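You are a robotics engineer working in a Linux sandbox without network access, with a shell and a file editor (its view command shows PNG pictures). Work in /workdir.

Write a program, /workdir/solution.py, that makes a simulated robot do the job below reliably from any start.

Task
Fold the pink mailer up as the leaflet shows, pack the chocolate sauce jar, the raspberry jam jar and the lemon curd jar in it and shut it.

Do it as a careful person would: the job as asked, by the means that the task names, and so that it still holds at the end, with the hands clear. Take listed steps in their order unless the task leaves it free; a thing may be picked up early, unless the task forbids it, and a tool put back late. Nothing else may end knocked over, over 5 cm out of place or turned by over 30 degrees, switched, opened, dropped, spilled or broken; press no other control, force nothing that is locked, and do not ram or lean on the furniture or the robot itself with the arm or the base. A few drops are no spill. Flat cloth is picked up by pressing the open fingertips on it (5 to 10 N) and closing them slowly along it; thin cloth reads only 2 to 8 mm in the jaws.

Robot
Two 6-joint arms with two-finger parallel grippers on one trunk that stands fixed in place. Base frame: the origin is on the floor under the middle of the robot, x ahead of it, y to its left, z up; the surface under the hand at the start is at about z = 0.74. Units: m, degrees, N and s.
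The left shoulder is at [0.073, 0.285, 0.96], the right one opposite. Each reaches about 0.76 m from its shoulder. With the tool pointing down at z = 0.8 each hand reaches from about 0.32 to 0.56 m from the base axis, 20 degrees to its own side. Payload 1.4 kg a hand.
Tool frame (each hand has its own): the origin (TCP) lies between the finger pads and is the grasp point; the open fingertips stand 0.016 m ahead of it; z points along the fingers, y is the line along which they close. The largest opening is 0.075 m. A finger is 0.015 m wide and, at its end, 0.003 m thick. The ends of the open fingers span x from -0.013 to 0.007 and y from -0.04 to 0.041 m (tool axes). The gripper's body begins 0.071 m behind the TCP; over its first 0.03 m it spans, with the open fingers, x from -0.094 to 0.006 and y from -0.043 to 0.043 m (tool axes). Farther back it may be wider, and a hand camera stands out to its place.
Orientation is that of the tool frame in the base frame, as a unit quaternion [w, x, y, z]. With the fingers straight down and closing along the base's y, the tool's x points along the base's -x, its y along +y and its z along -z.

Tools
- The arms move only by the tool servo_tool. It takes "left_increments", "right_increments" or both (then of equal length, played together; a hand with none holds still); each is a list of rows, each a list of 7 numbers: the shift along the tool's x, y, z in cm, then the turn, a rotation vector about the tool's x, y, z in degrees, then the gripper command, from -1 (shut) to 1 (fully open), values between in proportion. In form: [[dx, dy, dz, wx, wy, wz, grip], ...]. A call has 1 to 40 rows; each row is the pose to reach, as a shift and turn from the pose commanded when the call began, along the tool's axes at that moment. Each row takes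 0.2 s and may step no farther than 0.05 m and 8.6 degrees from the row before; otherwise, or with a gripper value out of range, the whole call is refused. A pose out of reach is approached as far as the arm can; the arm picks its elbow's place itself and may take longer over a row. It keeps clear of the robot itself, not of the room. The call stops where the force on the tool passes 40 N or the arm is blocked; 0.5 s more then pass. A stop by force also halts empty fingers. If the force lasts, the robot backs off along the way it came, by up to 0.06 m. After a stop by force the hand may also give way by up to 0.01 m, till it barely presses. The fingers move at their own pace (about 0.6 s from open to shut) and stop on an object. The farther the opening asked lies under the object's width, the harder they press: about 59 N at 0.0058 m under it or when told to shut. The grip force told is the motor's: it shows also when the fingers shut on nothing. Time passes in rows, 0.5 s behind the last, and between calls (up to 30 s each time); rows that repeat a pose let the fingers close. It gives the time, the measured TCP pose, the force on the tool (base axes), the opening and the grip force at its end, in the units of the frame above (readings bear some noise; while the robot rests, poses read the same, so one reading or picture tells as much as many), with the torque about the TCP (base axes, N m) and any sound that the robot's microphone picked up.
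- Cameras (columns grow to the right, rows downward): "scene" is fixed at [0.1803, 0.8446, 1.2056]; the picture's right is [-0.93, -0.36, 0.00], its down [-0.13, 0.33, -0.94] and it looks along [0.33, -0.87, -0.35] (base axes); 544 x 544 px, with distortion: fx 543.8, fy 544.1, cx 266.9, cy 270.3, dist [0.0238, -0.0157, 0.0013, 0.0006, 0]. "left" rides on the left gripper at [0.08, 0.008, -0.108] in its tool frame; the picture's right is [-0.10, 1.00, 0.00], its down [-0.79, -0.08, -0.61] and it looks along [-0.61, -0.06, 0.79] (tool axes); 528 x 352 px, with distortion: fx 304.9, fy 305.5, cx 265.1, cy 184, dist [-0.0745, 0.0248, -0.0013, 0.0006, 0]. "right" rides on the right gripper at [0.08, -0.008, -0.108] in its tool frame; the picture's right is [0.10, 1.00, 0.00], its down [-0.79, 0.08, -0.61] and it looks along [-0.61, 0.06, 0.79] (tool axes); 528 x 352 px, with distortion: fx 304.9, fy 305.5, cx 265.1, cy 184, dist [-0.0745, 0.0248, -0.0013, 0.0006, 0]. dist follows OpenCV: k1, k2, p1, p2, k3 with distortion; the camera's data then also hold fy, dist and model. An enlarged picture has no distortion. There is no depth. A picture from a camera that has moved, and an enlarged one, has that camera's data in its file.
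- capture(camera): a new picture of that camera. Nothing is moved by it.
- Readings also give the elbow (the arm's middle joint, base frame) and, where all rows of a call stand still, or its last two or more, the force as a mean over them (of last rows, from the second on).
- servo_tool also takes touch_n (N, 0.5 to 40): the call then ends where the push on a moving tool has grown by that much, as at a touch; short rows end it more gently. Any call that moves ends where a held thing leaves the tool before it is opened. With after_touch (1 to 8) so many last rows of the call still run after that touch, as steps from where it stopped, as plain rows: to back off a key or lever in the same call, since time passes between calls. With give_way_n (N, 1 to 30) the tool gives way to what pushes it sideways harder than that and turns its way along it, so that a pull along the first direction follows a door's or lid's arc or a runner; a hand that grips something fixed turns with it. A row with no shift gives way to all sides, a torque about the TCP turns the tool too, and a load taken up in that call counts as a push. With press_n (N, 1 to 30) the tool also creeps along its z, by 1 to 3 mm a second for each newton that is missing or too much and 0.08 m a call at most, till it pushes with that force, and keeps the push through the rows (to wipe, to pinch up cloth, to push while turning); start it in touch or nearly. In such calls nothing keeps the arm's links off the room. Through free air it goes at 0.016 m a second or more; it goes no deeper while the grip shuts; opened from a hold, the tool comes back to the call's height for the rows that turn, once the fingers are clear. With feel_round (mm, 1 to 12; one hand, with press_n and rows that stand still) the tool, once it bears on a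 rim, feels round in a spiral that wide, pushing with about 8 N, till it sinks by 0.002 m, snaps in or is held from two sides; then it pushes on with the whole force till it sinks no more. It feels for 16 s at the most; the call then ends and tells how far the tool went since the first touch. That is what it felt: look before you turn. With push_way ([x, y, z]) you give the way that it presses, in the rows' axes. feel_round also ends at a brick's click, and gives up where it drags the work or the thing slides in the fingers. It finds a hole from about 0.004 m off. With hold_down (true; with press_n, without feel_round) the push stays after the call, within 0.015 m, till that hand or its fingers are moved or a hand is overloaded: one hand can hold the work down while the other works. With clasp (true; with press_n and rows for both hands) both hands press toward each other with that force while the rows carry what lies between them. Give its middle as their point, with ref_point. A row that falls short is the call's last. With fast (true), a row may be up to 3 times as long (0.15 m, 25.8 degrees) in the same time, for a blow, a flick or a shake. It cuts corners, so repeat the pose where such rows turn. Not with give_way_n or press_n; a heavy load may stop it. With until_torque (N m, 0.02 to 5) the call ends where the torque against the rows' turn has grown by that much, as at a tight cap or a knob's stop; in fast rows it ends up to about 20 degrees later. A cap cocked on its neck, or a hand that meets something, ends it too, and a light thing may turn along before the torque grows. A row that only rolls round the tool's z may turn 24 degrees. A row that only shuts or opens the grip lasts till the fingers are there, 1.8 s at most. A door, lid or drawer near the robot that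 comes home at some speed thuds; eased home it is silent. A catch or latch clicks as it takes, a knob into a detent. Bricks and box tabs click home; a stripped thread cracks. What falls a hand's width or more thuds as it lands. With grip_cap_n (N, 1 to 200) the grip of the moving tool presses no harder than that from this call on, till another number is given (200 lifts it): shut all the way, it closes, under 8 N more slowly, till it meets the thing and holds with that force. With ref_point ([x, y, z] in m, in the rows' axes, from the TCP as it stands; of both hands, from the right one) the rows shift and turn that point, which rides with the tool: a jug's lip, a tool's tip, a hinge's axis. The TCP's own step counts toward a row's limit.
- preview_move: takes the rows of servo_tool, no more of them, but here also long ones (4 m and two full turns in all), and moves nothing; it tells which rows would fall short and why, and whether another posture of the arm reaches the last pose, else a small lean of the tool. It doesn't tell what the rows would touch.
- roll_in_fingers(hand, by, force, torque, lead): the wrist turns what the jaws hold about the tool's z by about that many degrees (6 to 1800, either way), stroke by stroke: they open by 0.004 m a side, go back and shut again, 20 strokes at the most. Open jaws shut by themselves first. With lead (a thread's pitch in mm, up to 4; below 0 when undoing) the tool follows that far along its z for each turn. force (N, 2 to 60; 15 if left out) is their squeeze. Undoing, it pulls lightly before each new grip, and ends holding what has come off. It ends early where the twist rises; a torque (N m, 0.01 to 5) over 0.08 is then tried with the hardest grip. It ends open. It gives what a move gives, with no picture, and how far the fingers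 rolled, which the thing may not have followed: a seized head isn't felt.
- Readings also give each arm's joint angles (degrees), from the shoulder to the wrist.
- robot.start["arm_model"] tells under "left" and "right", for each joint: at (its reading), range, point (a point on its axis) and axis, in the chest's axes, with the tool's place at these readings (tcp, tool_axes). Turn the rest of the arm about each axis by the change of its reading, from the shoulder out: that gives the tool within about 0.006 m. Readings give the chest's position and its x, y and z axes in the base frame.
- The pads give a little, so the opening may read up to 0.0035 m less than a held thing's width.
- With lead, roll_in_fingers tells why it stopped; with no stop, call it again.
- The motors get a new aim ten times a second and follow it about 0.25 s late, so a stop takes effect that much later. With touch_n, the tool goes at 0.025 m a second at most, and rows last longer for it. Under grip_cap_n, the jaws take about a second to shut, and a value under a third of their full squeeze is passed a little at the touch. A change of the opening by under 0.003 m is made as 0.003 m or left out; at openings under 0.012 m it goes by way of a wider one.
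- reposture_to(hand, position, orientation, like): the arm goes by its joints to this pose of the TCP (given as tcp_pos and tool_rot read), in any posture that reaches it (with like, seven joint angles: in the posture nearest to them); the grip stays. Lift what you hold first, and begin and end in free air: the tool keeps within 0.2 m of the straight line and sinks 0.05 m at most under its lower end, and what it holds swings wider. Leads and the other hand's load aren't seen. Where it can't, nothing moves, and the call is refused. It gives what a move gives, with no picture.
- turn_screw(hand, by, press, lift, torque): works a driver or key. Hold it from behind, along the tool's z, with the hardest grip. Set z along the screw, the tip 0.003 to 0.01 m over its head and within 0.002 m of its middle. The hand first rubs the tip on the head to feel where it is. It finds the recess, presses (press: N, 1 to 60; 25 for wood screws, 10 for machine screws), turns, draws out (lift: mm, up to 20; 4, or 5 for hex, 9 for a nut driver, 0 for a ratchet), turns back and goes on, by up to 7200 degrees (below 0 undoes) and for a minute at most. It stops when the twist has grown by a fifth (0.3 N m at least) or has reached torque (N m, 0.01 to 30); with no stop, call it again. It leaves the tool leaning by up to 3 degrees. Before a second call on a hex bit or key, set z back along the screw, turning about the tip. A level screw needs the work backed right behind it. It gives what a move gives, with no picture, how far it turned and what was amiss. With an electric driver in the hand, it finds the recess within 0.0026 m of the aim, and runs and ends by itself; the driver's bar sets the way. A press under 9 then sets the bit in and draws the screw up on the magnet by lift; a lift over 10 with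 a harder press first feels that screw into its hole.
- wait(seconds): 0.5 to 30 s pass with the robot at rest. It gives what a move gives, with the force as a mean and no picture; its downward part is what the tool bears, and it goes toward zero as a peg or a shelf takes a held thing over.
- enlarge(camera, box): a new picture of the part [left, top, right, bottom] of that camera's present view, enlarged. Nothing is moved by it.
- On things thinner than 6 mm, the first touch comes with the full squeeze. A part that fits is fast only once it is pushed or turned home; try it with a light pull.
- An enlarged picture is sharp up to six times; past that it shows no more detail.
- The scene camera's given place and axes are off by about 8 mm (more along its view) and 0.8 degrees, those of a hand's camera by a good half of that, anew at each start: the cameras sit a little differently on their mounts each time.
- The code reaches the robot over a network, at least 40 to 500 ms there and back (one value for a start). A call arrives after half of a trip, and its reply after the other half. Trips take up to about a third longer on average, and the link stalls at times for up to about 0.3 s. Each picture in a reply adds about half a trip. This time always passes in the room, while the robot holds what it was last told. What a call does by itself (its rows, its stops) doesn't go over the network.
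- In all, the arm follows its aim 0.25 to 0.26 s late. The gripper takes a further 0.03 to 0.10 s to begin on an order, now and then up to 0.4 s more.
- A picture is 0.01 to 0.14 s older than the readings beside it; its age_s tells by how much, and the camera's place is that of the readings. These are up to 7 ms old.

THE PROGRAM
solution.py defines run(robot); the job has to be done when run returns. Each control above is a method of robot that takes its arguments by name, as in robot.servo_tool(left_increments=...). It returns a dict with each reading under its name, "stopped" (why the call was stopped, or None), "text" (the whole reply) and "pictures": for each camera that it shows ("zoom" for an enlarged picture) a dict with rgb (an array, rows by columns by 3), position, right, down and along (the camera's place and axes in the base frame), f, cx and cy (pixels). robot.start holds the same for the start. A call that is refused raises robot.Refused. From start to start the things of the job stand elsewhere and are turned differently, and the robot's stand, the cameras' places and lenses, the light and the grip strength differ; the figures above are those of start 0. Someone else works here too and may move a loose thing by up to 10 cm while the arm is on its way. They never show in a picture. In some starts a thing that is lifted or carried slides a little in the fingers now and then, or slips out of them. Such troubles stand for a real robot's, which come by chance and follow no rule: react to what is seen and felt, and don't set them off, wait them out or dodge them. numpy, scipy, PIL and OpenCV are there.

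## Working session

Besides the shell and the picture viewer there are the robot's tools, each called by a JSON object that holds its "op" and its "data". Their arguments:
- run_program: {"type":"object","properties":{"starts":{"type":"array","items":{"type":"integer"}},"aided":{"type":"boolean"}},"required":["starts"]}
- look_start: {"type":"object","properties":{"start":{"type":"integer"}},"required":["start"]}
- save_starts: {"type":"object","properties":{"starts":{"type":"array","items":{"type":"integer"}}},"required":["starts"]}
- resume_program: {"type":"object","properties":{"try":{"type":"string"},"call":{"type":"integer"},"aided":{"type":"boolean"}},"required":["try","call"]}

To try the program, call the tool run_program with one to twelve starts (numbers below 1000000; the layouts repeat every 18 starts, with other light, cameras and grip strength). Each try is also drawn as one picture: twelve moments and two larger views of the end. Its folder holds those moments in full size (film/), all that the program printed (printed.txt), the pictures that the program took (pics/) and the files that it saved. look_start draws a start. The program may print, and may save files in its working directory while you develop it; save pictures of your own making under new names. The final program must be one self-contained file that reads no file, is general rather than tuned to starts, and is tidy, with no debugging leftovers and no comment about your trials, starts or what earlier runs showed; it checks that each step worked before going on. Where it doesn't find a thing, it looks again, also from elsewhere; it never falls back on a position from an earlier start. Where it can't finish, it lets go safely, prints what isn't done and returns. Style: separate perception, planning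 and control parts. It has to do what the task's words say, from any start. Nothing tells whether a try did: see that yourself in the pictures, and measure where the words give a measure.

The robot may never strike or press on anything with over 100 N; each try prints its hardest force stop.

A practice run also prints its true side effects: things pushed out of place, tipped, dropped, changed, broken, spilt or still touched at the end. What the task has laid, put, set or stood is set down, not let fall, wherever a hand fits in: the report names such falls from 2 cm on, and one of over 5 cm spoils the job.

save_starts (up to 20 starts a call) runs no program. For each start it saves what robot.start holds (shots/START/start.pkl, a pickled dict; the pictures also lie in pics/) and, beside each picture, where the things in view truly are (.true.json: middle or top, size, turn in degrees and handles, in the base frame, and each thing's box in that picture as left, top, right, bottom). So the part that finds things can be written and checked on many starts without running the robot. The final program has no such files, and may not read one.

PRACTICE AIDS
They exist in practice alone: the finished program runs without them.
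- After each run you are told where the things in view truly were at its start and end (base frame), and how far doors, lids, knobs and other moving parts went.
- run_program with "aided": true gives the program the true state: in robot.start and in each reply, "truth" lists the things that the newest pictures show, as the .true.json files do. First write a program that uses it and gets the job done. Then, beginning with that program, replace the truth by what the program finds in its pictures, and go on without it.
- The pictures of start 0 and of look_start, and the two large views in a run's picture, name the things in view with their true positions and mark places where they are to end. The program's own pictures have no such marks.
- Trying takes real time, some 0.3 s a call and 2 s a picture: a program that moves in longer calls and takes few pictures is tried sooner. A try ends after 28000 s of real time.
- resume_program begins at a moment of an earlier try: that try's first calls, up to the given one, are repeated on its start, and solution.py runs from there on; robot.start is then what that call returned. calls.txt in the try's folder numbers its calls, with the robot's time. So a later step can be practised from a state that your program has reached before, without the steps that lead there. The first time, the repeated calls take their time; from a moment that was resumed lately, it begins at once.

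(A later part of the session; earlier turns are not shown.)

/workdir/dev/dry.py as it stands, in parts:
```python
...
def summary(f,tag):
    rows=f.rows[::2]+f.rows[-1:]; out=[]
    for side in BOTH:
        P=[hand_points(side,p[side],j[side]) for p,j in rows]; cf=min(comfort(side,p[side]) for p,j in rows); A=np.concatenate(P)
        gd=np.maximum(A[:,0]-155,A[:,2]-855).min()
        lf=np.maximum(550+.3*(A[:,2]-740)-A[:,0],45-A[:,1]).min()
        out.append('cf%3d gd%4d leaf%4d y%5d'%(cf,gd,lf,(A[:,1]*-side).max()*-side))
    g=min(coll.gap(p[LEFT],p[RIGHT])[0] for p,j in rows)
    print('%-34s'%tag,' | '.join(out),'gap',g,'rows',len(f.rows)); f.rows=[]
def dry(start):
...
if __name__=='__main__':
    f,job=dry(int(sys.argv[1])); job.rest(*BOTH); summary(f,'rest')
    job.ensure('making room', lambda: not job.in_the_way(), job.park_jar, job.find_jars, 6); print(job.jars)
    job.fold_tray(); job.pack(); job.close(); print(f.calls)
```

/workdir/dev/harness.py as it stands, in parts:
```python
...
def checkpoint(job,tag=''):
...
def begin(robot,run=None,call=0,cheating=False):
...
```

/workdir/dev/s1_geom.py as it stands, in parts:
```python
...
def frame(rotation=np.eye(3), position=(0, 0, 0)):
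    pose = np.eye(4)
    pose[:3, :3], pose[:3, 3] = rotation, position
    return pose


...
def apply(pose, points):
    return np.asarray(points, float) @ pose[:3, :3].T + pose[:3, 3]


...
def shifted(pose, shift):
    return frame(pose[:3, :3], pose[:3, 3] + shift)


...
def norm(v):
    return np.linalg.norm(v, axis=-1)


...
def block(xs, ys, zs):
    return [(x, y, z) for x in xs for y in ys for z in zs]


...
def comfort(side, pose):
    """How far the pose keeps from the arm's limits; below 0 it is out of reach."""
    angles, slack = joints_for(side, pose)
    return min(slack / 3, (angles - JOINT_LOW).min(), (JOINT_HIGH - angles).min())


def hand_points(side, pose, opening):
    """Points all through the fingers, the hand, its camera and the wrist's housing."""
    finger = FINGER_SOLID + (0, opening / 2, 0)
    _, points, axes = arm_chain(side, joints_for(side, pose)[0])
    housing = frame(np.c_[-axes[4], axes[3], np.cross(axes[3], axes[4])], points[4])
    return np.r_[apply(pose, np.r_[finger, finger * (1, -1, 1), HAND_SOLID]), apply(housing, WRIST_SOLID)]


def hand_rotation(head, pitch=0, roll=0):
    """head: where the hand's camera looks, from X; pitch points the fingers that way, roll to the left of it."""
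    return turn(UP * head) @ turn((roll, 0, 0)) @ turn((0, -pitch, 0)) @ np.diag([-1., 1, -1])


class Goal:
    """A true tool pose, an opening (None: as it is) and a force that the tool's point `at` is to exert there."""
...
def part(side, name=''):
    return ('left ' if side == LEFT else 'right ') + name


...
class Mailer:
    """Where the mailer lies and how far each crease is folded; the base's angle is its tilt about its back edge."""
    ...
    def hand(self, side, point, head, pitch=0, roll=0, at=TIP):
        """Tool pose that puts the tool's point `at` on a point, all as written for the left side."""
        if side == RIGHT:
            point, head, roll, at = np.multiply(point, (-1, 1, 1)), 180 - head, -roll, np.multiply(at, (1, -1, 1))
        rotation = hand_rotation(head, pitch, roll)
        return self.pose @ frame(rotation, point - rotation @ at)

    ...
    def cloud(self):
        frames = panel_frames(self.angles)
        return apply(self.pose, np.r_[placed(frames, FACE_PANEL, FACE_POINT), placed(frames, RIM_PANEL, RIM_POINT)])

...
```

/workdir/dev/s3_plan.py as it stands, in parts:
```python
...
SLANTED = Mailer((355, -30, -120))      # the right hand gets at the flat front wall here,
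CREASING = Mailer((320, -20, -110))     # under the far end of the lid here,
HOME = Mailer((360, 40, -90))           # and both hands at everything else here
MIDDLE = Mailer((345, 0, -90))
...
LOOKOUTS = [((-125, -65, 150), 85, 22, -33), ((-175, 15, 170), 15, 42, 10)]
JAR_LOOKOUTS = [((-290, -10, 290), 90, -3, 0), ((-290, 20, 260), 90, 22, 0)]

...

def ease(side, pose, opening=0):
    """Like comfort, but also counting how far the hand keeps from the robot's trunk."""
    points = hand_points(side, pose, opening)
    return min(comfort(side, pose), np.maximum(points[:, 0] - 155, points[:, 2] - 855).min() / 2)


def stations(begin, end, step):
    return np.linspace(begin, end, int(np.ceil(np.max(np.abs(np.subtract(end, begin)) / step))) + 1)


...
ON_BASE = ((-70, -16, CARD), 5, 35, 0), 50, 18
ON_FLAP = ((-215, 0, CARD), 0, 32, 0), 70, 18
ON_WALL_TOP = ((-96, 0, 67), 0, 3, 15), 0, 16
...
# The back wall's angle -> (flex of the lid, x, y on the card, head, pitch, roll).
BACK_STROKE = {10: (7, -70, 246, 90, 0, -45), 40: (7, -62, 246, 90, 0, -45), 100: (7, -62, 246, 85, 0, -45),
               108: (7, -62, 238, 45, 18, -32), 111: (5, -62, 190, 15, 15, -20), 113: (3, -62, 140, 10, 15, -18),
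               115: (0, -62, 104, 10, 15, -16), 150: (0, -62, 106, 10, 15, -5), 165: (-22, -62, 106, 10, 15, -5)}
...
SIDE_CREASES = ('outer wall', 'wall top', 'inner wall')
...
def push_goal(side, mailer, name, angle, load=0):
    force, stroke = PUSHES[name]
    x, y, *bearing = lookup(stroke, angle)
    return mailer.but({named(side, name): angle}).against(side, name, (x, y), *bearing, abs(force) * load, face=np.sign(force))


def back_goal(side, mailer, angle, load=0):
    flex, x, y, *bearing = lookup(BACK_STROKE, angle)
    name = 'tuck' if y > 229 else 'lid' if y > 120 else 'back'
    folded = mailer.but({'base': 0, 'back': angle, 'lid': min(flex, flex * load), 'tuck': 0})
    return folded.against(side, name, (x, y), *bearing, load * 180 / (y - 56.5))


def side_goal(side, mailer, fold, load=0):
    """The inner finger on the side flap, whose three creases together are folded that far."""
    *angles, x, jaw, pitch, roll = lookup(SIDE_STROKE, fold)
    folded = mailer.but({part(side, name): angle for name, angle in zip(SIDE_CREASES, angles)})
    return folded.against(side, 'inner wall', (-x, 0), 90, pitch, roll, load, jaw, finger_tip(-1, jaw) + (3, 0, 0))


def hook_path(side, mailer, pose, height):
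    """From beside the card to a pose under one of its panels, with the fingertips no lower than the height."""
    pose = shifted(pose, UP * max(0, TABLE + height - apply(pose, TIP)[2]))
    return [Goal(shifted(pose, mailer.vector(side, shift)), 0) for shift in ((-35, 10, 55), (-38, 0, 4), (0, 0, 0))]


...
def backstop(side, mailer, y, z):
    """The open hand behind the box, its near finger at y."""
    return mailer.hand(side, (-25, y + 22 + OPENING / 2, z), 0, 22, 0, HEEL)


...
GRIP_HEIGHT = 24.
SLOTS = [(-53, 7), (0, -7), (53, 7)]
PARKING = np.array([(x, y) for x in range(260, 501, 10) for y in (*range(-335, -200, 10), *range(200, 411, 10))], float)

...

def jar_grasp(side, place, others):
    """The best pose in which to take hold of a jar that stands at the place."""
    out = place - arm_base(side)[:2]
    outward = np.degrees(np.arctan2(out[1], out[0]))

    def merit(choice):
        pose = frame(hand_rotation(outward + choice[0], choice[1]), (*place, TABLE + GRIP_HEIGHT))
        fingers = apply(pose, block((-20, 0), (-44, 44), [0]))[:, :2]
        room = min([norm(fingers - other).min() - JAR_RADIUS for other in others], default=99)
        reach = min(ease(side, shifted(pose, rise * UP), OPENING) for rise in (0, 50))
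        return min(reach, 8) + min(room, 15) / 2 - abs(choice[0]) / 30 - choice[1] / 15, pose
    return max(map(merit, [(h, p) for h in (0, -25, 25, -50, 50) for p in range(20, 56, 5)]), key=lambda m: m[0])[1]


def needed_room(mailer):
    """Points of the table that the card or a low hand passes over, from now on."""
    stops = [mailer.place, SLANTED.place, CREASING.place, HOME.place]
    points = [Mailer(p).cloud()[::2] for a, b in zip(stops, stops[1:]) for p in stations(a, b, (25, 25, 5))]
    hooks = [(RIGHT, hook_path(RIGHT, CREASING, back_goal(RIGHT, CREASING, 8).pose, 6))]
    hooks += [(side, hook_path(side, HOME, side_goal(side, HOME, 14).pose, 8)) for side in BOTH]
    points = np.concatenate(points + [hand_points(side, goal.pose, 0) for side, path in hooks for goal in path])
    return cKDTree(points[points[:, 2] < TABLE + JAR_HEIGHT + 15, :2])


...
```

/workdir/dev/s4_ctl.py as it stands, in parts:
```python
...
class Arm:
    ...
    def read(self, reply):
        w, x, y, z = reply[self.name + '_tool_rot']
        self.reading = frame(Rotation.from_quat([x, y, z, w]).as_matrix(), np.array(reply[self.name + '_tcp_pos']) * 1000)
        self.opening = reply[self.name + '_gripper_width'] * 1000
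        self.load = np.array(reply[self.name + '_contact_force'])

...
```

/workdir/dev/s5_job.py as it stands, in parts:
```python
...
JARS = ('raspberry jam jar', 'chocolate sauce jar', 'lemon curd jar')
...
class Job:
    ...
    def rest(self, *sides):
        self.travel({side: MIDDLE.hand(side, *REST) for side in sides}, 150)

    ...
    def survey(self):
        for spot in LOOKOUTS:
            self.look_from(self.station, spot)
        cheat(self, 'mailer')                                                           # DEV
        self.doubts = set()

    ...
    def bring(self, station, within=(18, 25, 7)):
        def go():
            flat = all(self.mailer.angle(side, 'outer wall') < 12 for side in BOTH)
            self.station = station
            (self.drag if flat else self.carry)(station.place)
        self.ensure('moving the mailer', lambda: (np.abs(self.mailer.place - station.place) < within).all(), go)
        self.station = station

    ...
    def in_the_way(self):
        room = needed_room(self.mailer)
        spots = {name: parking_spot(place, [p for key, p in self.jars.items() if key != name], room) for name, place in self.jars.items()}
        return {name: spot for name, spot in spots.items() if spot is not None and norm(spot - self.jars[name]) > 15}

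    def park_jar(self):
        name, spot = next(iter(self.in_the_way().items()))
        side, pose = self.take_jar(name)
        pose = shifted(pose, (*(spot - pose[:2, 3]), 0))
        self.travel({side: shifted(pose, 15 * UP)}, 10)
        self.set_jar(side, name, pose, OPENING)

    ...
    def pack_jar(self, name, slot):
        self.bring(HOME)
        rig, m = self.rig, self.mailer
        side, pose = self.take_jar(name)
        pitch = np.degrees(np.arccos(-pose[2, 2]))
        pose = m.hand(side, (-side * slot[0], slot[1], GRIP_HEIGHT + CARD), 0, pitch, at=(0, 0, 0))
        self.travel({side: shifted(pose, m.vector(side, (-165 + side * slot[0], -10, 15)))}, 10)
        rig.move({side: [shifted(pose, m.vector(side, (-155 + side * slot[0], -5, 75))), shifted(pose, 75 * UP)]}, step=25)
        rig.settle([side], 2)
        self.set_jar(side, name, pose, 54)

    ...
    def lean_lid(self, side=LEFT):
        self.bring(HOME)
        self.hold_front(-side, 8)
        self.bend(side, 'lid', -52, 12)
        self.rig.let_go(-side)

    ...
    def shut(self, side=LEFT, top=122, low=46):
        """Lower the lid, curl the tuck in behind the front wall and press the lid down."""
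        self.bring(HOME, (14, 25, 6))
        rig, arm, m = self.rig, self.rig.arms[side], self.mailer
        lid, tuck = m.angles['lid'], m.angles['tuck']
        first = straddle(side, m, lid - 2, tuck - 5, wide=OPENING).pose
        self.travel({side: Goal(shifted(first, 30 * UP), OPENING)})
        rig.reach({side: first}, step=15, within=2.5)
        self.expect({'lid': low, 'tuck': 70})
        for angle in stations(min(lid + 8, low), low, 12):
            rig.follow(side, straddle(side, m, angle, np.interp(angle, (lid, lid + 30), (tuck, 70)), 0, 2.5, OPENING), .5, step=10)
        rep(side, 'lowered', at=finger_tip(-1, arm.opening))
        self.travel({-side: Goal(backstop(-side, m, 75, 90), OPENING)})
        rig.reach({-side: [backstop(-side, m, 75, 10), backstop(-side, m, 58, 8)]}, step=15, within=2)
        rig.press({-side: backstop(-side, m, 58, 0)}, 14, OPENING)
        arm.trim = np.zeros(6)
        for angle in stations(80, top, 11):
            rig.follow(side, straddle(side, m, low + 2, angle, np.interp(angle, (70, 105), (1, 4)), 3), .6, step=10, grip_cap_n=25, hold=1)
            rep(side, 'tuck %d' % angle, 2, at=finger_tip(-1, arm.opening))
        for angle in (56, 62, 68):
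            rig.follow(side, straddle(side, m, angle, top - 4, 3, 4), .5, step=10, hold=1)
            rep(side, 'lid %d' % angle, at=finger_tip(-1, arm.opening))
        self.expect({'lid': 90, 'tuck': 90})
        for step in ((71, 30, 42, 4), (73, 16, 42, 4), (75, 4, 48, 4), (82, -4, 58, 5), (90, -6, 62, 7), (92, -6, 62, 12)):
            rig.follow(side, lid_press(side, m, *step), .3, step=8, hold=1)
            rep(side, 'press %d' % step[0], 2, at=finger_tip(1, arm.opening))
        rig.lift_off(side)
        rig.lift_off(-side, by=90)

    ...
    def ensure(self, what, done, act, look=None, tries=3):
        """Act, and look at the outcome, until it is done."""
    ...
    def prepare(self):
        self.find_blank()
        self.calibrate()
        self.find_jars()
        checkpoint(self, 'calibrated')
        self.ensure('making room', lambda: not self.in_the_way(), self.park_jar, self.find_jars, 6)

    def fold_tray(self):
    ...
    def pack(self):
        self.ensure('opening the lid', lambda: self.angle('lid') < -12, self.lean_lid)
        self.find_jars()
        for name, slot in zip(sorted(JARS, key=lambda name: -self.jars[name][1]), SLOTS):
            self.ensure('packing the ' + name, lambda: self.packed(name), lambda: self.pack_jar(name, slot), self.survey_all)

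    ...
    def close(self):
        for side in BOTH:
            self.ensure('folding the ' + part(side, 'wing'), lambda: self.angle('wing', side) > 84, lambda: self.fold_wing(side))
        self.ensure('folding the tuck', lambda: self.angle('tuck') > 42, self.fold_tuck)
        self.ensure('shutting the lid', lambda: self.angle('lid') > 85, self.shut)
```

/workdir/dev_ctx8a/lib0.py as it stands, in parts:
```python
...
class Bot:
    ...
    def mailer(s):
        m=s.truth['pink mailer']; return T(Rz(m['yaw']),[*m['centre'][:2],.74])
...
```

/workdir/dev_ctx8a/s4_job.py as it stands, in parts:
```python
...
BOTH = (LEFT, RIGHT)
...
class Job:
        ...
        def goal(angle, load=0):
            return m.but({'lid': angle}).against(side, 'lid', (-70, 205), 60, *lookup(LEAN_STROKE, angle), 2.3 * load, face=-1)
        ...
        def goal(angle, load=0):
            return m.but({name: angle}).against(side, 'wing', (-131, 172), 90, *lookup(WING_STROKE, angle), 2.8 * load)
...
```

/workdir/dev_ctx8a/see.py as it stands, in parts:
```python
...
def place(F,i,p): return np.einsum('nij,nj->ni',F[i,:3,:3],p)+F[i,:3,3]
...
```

View /workdir/w/a.png

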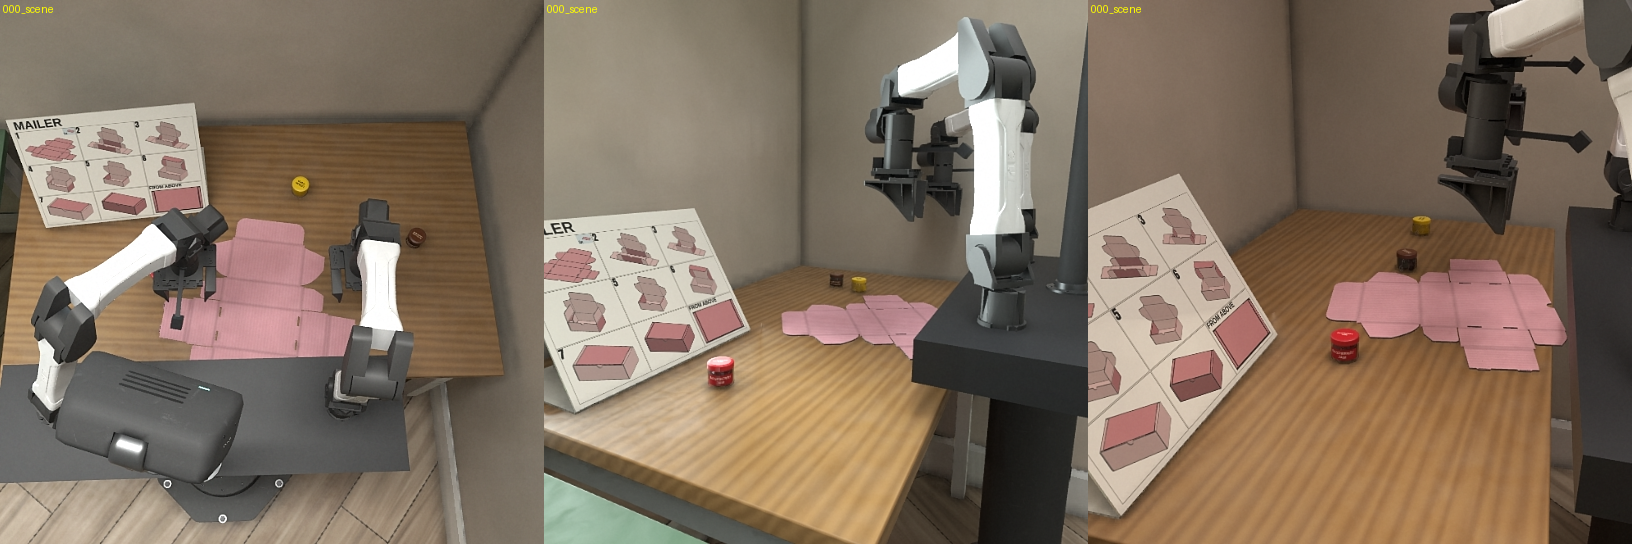

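```bash
cd /workdir && python3 - <<'E'
s=open('dev/s3_plan.py').read()
s=s.replace("HOME = Mailer((360, 40, -90)) ","HOME = Mailer((350, 45, -90)) ")
s=s.replace("JAR_LOOKOUTS = [((-290, -10, 290), 90, -3, 0), ((-290, 20, 260), 90, 22, 0)]","JAR_LOOKOUTS = [((-290, -30, 215), 90, 2, 0), ((-290, -20, 250), 90, 24, 0)]")
s=s.replace("BACK_STROKE = {10: (7, -70, 246, 90, 0, -45), 40: (7, -62, 246, 90, 0, -45), 100: (7, -62, 246, 85, 0, -45),\n               108:",
 "BACK_STROKE = {10: (7, -70, 246, 90, 10, -42), 40: (7, -64, 246, 90, 15, -42), 70: (7, -62, 246, 90, 15, -42),\n               100: (7, -62, 246, 85, 3, -42), 108:")
s=s.replace('''def ease(side, pose, opening=0):
    """Like comfort, but also counting how far the hand keeps from the robot's trunk."""
    points = hand_points(side, pose, opening)
    return min(comfort(side, pose), np.maximum(points[:, 0] - 155, points[:, 2] - 855).min() / 2)
''','''def ease(side, pose, opening=0):
    """Like comfort, but also counting how far the hand keeps from the robot's stand and from the table's right end."""
    points = hand_points(side, pose, opening)
    stand = np.maximum(points[:, 0] - 155, points[:, 2] - 855).min()
    end = points[:, 1].min() - min(-400, pose[1, 3] - 50)
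    return min(comfort(side, pose), stand / 2, end / 2)
''')
a=s.index("def jar_grasp("); b=s.index("def needed_room(")
s=s[:a]+'''def jar_grasp(side, place, others, pitches=range(25, 56, 5)):
    """The best pose in which to hold a jar that stands at the place."""
    def merit(head, pitch):
        pose = frame(hand_rotation(head, pitch), (*place, TABLE + GRIP_HEIGHT))
        fingers = apply(pose, block((-20, 0), (-44, 44), [0]))[:, :2]
        room = min([norm(fingers - other).min() - JAR_RADIUS for other in others], default=99)
        reach = min(ease(side, shifted(pose, rise * UP), OPENING) for rise in (0, 60))
        return min(reach, 8) + min(room, 15) / 2 - abs(head) / 45 - pitch / 10, pose
    return max((merit(head, pitch) for head in range(-90, 91, 15) for pitch in pitches), key=lambda m: m[0])[1]


def pitch_of(pose):
    return np.degrees(np.arccos(-pose[2, 2]))


'''+s[b:]
s=s.replace('''    stops = [mailer.place, SLANTED.place, CREASING.place, HOME.place]
    points = [Mailer(p).cloud()[::2] for a, b in zip(stops, stops[1:]) for p in stations(a, b, (25, 25, 5))]
''','''    legs = [(mailer, SLANTED, {}), (SLANTED, CREASING, {}), (CREASING, HOME, {'back': 80})]
    points = [Mailer(p, angles).cloud()[::2] for a, b, angles in legs for p in stations(a.place, b.place, (25, 25, 5))]
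''')
s=s.replace("JAR_HEIGHT + 15, :2]","JAR_HEIGHT + 10, :2]")
s=s.replace("(*range(-335, -200, 10), *range(200, 411, 10))","(*range(-340, -200, 10), *range(200, 411, 10))")
open('dev/s3_plan.py','w').write(s)
s=open('dev/s5_job.py').read()
s=s.replace("pose = shifted(pose, (*(spot - pose[:2, 3]), 0))","pose = jar_grasp(side, spot, self.jars.values(), [pitch_of(pose)])")
s=s.replace("""        pitch = np.degrees(np.arccos(-pose[2, 2]))
        pose = m.hand(side, (-side * slot[0], slot[1], GRIP_HEIGHT + CARD), 0, pitch, at=(0, 0, 0))""","""        pose = m.hand(side, (-side * slot[0], slot[1], GRIP_HEIGHT + CARD), 0, pitch_of(pose), at=(0, 0, 0))""")
s=s.replace("Goal(backstop(-side, m, 75, 90), OPENING)","Goal(backstop(-side, m, 72, 70), OPENING)").replace("backstop(-side, m, 75, 10)","backstop(-side, m, 72, 10)")
open('dev/s5_job.py','w').write(s)
s=open('dev/dry.py').read()
s=s.replace("550+.3*","550+.65*")
s=s.replace("""    f,job=dry(int(sys.argv[1])); job.rest(*BOTH); summary(f,'rest')
    job.ensure('making room', lambda: not job.in_the_way(), job.park_jar, job.find_jars, 6); print(job.jars)
    job.fold_tray(); job.pack(); job.close(); print(f.calls)""","""  for st in sys.argv[1:]:
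    f,job=dry(int(st)); job.rest(*BOTH); f.rows=[]
    if len(sys.argv)>2: s5_job.checkpoint=lambda *a:None
    before=dict(job.jars)
    job.ensure('making room', lambda: not job.in_the_way(), job.park_jar, job.find_jars, 6)
    tag=st+' '+' '.join('%d,%d'%tuple(job.jars[n])+'*'*int(norm(job.jars[n]-before[n])>1) for n in JARS)
    if len(sys.argv)>2:
        job.bring(SLANTED,(9,12,4)); summary(f,tag)
        job.mailer=HOME.but({part(s,n):90 for s in BOTH for n in SIDE_CREASES+('front ear','back ear')}|dict(front=90,back=90,lid=-21)); job.station=HOME; job.survey(); f.rows=[]; job.pack(); summary(f,'   pack')
    else: print(tag); job.fold_tray(); job.pack(); job.close(); print(f.calls)""")
open('dev/dry.py','w').write(s)
E
python3 dev/dry.py 9; python3 dev/dry.py $(seq 0 17) | sed 's/rows.*//'
```

```text
making room                        cf 16 gd 131 leaf 324 y  349 | cf 16 gd 107 leaf 223 y -390 gap (391, 'hand', 'hand') rows 72
making room                        cf 16 gd 153 leaf 334 y  349 | cf 16 gd  56 leaf 179 y -397 gap (434, 'hand', 'link') rows 86
9 472,331 420,-330* 270,-330*
moving the mailer                  cf 25 gd  92 leaf  78 y  362 | cf 20 gd  10 leaf 205 y -349 gap (212, 'finger', 'finger') rows 115
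lifting the front wall: the front wall would not lift
lifting the front wall             cf 25 gd 106 leaf 162 y  296 | cf 20 gd  19 leaf 195 y -322 gap (99, 'hand', 'hand') rows 192
folding the front wall             cf 25 gd 106 leaf 162 y  296 | cf  6 gd  11 leaf  60 y -322 gap (88, 'finger', 'hand') rows 93
lifting the back wall              cf 25 gd  66 leaf  78 y  317 | cf 17 gd  17 leaf 166 y -383 gap (63, 'hand', 'hand') rows 242
folding the back wall              cf 12 gd  71 leaf 117 y  379 | cf 17 gd  33 leaf 180 y -373 gap (193, 'hand', 'hand') rows 185
moving the mailer                  cf 30 gd  52 leaf 160 y  399 | cf 18 gd   6 leaf 173 y -353 gap (213, 'finger', 'finger') rows 99
folding the right ears             cf 18 gd  53 leaf 162 y  459 | cf 18 gd   7 leaf 133 y -311 gap (184, 'hand', 'hand') rows 197
folding the left ears              cf  9 gd   5 leaf  36 y  399 | cf 33 gd  55 leaf 191 y -375 gap (193, 'hand', 'hand') rows 202
raising the left outer wall        cf 30 gd  44 leaf 164 y  489 | cf 33 gd  49 leaf 259 y -303 gap (107, 'finger', 'hand') rows 133
raising the right outer wall       cf 30 gd  53 leaf 259 y  393 | cf 31 gd  44 leaf 213 y -392 gap (104, 'hand', 'finger') rows 132
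locking the right inner wall       cf 30 gd  54 leaf 259 y  393 | cf  9 gd  12 leaf  81 y -382 gap (39, 'hand', 'hand') rows 235
locking the left inner wall        cf 30 gd  11 leaf 191 y  477 | cf 33 gd  54 leaf 258 y -303 gap (42, 'hand', 'hand') rows 184
opening the lid                    cf 30 gd  59 leaf 145 y  393 | cf 33 gd  55 leaf 258 y -303 gap (83, 'hand', 'hand') rows 105
packing the raspberry jam jar      cf 16 gd  63 leaf  72 y  397 | cf 16 gd  63 leaf 258 y -349 gap (213, 'finger', 'finger') rows 138
packing the chocolate sauce jar    cf 30 gd  63 leaf 259 y  393 | cf 25 gd  63 leaf 184 y -383 gap (112, 'finger', 'hand') rows 134
packing the lemon curd jar         cf 30 gd  63 leaf 259 y  393 | cf 23 gd  16 leaf 170 y -383 gap (164, 'finger', 'hand') rows 132
folding the left wing              cf 21 gd  63 leaf  95 y  393 | cf 18 gd  63 leaf 182 y -303 gap (56, 'hand', 'hand') rows 123
folding the right wing             cf 16 gd  63 leaf 197 y  393 | cf 27 gd  63 leaf 139 y -303 gap (57, 'hand', 'hand') rows 123
folding the tuck                   cf 15 gd  63 leaf 197 y  393 | cf 33 gd  63 leaf 259 y -303 gap (170, 'hand', 'hand') rows 88
shutting the lid                   cf 19 gd  31 leaf 188 y  393 | cf  8 gd  63 leaf  41 y -303 gap (56, 'hand', 'fore') rows 162
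567
0 500,230* 418,-403 380,-340*      cf 16 gd 106 leaf  44 y  349 | cf 10 gd  40 leaf 200 y -390 gap (212, 'finger', 'finger') 
   pack                            cf 16 gd  63 leaf  44 y  397 | cf 16 gd  52 leaf 171 y -429 gap (119, 'finger', 'hand') 
1 444,390 440,-340* 270,-330*      cf 10 gd  52 leaf  41 y  349 | cf  7 gd   8 leaf 122 y -400 gap (179, 'hand', 'hand') 
   pack                            cf 16 gd  63 leaf 100 y  450 | cf 16 gd  11 leaf 170 y -384 gap (112, 'finger', 'hand') 
2 470,410* 450,-340* 270,-330*     cf 16 gd  95 leaf  74 y  470 | cf 16 gd   4 leaf 114 y -400 gap (212, 'finger', 'finger') 
   pack                            cf 16 gd  63 leaf  74 y  470 | cf 16 gd  11 leaf 170 y -384 gap (112, 'finger', 'hand') 
3 566,319 420,-330* 668,-158       cf 16 gd 100 leaf  78 y  349 | cf 16 gd  10 leaf 227 y -390 gap (212, 'finger', 'finger') 
   pack                            cf 16 gd  63 leaf -20 y  397 | cf  7 gd  59 leaf 114 y -383 gap (127, 'finger', 'hand') 
4 500,230* 440,-340* 639,-221      cf  8 gd  40 leaf  35 y  349 | cf 16 gd  11 leaf 197 y -400 gap (173, 'hand', 'hand') 
   pack                            cf 16 gd  63 leaf  44 y  397 | cf  7 gd  61 leaf 137 y -384 gap (112, 'finger', 'hand') 
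5 260,330* 270,-330* 363,-368      cf  8 gd   8 leaf  39 y  480 | cf 16 gd   5 leaf 143 y -397 gap (177, 'hand', 'hand') 
   pack                            cf 16 gd  39 leaf 169 y  480 | cf 16 gd  12 leaf 171 y -394 gap (112, 'finger', 'hand') 
6 490,240* 478,-391 460,-320*      cf 16 gd  18 leaf  54 y  349 | cf 16 gd  12 leaf 201 y -389 gap (187, 'hand', 'hand') 
   pack                            cf 16 gd  63 leaf  54 y  397 | cf 16 gd  55 leaf 171 y -417 gap (105, 'finger', 'hand') 
7 470,310* 440,-340* 260,-340*     cf 16 gd  63 leaf  74 y  374 | cf 16 gd  13 leaf 216 y -406 gap (212, 'finger', 'finger') 
   pack                            cf 16 gd  63 leaf  74 y  397 | cf 16 gd   9 leaf 170 y -384 gap (119, 'finger', 'hand') 
8 532,355 420,-330* 270,-330*      cf 16 gd  73 leaf  79 y  384 | cf  8 gd  13 leaf 110 y -390 gap (212, 'finger', 'finger') 
   pack                            cf 16 gd  63 leaf  13 y  415 | cf 16 gd  16 leaf 170 y -383 gap (112, 'finger', 'hand') 
9 472,331 420,-330* 270,-330*      cf 16 gd  92 leaf  78 y  362 | cf 16 gd  10 leaf 179 y -397 gap (212, 'finger', 'finger') 
   pack                            cf 16 gd  63 leaf  72 y  397 | cf 16 gd  16 leaf 170 y -383 gap (112, 'finger', 'hand') 
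10 500,230* 477,-530 627,-243      cf 16 gd  68 leaf  44 y  349 | cf 16 gd  22 leaf 199 y -365 gap (212, 'finger', 'finger') 
   pack                            cf 16 gd  63 leaf  44 y  397 | cf 12 gd  52 leaf 151 y -557 gap (112, 'finger', 'hand') 
11 458,316 420,-330* 270,-330*     cf 16 gd  60 leaf  79 y  375 | cf 16 gd   4 leaf 145 y -397 gap (212, 'finger', 'finger') 
   pack                            cf 16 gd  63 leaf  86 y  397 | cf 16 gd  17 leaf 170 y -383 gap (112, 'finger', 'hand') 
12 473,301 270,-340* 480,-340*     cf 16 gd  44 leaf  48 y  349 | cf 16 gd  10 leaf 184 y -406 gap (212, 'finger', 'finger') 
   pack                            cf 16 gd  63 leaf  71 y  397 | cf 16 gd  10 leaf 170 y -384 gap (119, 'finger', 'hand') 
13 490,250* 370,-360 270,-330*     cf 16 gd 106 leaf  44 y  349 | cf 16 gd  10 leaf 187 y -397 gap (212, 'finger', 'finger') 
   pack                            cf 16 gd  63 leaf  54 y  397 | cf 16 gd  12 leaf 171 y -386 gap (112, 'finger', 'hand') 
14 500,320* 583,-331 440,-340*     cf 16 gd 106 leaf  38 y  389 | cf 16 gd  14 leaf 161 y -400 gap (212, 'finger', 'finger') 
   pack                            cf 16 gd  63 leaf  44 y  397 | cf 10 gd  58 leaf 170 y -384 gap (127, 'finger', 'hand') 
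15 500,230* 450,-340* 496,-522     cf 16 gd  28 leaf  44 y  349 | cf 16 gd  40 leaf 199 y -400 gap (212, 'finger', 'finger') 
   pack                            cf 16 gd  63 leaf  44 y  397 | cf 16 gd  55 leaf 171 y -549 gap (119, 'finger', 'hand') 
16 500,230* 397,-354 260,-340*     cf 10 gd  52 leaf  36 y  349 | cf 16 gd   8 leaf 193 y -406 gap (179, 'hand', 'hand') 
   pack                            cf 16 gd  63 leaf  44 y  397 | cf 16 gd   7 leaf 171 y -384 gap (119, 'finger', 'hand') 
17 471,467 440,-340* 270,-330*     cf  8 gd   7 leaf  38 y  349 | cf 16 gd   5 leaf 153 y -400 gap (178, 'hand', 'hand') 
   pack                            cf 16 gd  63 leaf  74 y  528 | cf 16 gd  11 leaf 170 y -384 gap (112, 'finger', 'hand') 
```

```bash
cd /workdir && python3 - <<'E'
s=open('dev/dry.py').read()
s=s.replace("out.append('cf%3d gd%4d leaf%4d y%5d'%(cf,gd,lf,","jar=min([np.hypot(np.maximum(norm(A[:,:2]-j)-22,0),np.maximum(A[:,2]-779,0)).min() for j in f.job.jars.values()],default=99)\n        out.append('jar%3d cf%3d gd%4d leaf%4d y%5d'%(jar,cf,gd,lf,")
open('dev/dry.py','w').write(s)
E
for s in 0 12 14 13 4; do python3 dev/dry.py $s | awk '/^[0-9]+ /{print} /^(moving|lifting|folding|raising|locking|opening)/{ if ($0 ~ /jar +[0-9] |jar [01][0-9] /) print }' | grep -v "wing\|tuck" | cut -c1-125; done
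```

```text
0 500,230* 418,-403 380,-340*
moving the mailer                  jar 13 cf 23 gd 106 leaf  77 y  349 | jar 36 cf 20 gd  40 leaf 200 y -373 gap (212, 'finge
folding the left ears              jar  0 cf  9 gd   5 leaf  36 y  399 | jar  7 cf 33 gd  55 leaf 191 y -375 gap (193, 'hand'
raising the right outer wall       jar155 cf 30 gd  53 leaf 259 y  393 | jar 15 cf 31 gd  44 leaf 213 y -392 gap (104, 'hand'
12 473,301 270,-340* 480,-340*
moving the mailer                  jar 18 cf 23 gd  44 leaf  48 y  349 | jar 18 cf 20 gd  10 leaf 184 y -377 gap (212, 'finge
folding the back wall              jar  1 cf 12 gd  71 leaf 117 y  379 | jar 56 cf 17 gd  33 leaf 180 y -373 gap (193, 'hand'
folding the left ears              jar  0 cf  9 gd   5 leaf  36 y  399 | jar  5 cf 33 gd  55 leaf 191 y -375 gap (193, 'hand'
14 500,320* 583,-331 440,-340*
moving the mailer                  jar 19 cf 25 gd 106 leaf  79 y  389 | jar129 cf 20 gd  14 leaf 161 y -349 gap (212, 'finge
folding the back wall              jar 18 cf 12 gd  71 leaf 117 y  379 | jar 61 cf 17 gd  33 leaf 180 y -373 gap (193, 'hand'
folding the left ears              jar  0 cf  9 gd   5 leaf  36 y  399 | jar 49 cf 33 gd  55 leaf 191 y -375 gap (193, 'hand'
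13 490,250* 370,-360 270,-330*
moving the mailer                  jar 17 cf 25 gd 106 leaf  44 y  349 | jar 20 cf 20 gd  10 leaf 187 y -356 gap (212, 'finge
folding the left ears              jar  0 cf  9 gd   5 leaf  36 y  399 | jar  5 cf 33 gd  55 leaf 191 y -375 gap (193, 'hand'
4 500,230* 440,-340* 639,-221
folding the left ears              jar  0 cf  9 gd   5 leaf  36 y  399 | jar 49 cf 33 gd  55 leaf 191 y -375 gap (193, 'hand'
```

```bash
cd /workdir && python3 - <<'E'
s=open('dev/s3_plan.py').read()
s=s.replace("ON_FLAP = ((-215, 0, CARD), 0, 32, 0), 70, 18","ON_FLAP = ((-219, 0, CARD), 0, 28, 0), 70, 18")
a=s.index("    hooks = [(RIGHT, hook_path"); b=s.index("    return cKDTree")
s=s[:a]+'''    hands = [(RIGHT, goal) for goal in hook_path(RIGHT, CREASING, back_goal(RIGHT, CREASING, 8).pose, 6)]
    for side in BOTH:
        hands += [(side, goal) for goal in hook_path(side, HOME, side_goal(side, HOME, 14).pose, 8)]
        hands += [(side, push_goal(side, HOME.but({'back': 60}), 'back ear', angle)) for angle in (-25, 10, 45)]
    points = np.concatenate(points + [hand_points(side, goal.pose, 0) for side, goal in hands])
'''+s[b:]
open('dev/s3_plan.py','w').write(s)
E
cat > w/t1.py <<'E'
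import sys; sys.path.insert(0,'dev')
from dry import *
f,job=dry(3); job.jars={}; job.mailer=SLANTED; job.station=SLANTED; job.survey(); f.rows=[]
s5_job.checkpoint=lambda *a:None
job.fold_tray(); job.lean_lid(); job.close()
P=np.concatenate([hand_points(s,p[s],j[s]) for p,j in f.rows for s in BOTH]); P=P[P[:,2]<740+62]
g=np.stack(np.meshgrid(np.arange(200,700),np.arange(-700,700,2),indexing='ij'),-1).reshape(-1,2)
img=np.full((500,700,3),255,np.uint8)
d=needed_room(SLANTED).query(g)[0].reshape(500,700); img[d<44]=(200,200,200); img[d<8]=(130,130,130)
for h,c in((62,(180,255,180)),(54,(0,200,200)),(46,(0,120,255)),(40,(120,0,120))):
    d=cKDTree(P[P[:,2]<740+h,:2]).query(g)[0].reshape(500,700); img[d<7]=c
img=cv2.resize(img[::-1,::-1],(1400,500),interpolation=0)
for y in range(-600,601,100): cv2.line(img,(700-y,0),(700-y,499),(255,160,0),1); cv2.putText(img,str(y),(702-y,12),0,.4,(0,0,255))
for x in range(300,700,100): cv2.line(img,(0,700-x),(1399,700-x),(255,160,0),1); cv2.putText(img,str(x),(2,698-x),0,.4,(0,0,255))
cv2.imwrite('w/a.png',img[:,150:1200])
E
python3 w/t1.py
```

```text
lifting the front wall: the front wall would not lift
```

View /workdir/w/a.png

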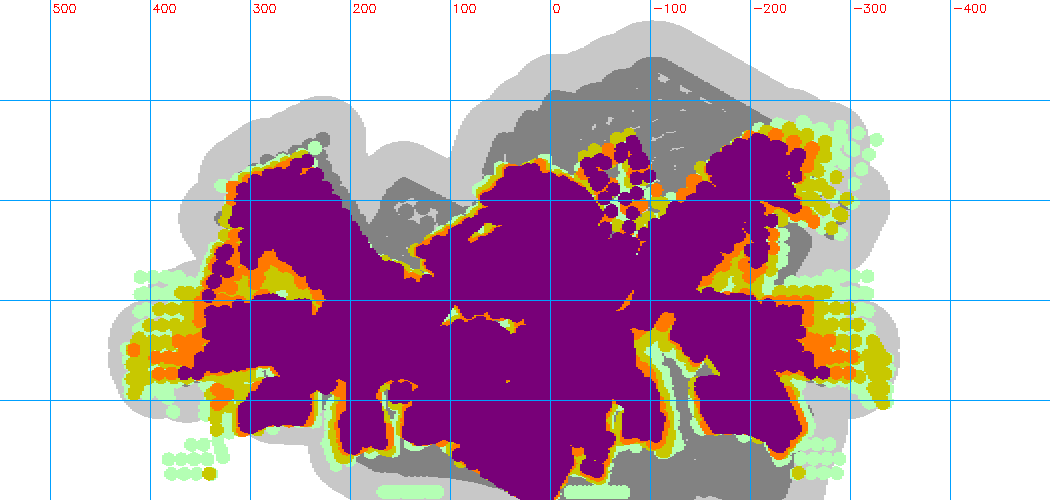

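```bash
cd /workdir && cat > solution.py <<'E'
import sys; sys.path.insert(0,'/workdir/dev')
from harness import *
@guarded
def run(robot):
    job=begin(robot,cheating=True)
    job.prepare(); job.fold_tray(); job.pack(); job.close(); job.rest(*BOTH); checkpoint(job,'end')
E
python3 dev/dry.py 17 | head -4 | cut -c1-140
```

```text
making room                        jar252 cf 16 gd 131 leaf 324 y  349 | jar  0 cf 16 gd 118 leaf 218 y -400 gap (391, 'hand', 'hand') rows 
making room                        jar254 cf 16 gd 153 leaf 334 y  349 | jar  0 cf 16 gd  56 leaf 215 y -397 gap (443, 'hand', 'cam') rows 8
17 471,467 440,-340* 270,-330*
moving the mailer                  jar204 cf  8 gd   7 leaf  38 y  349 | jar 26 cf 20 gd   5 leaf 153 y -349 gap (178, 'hand', 'hand') rows 
```

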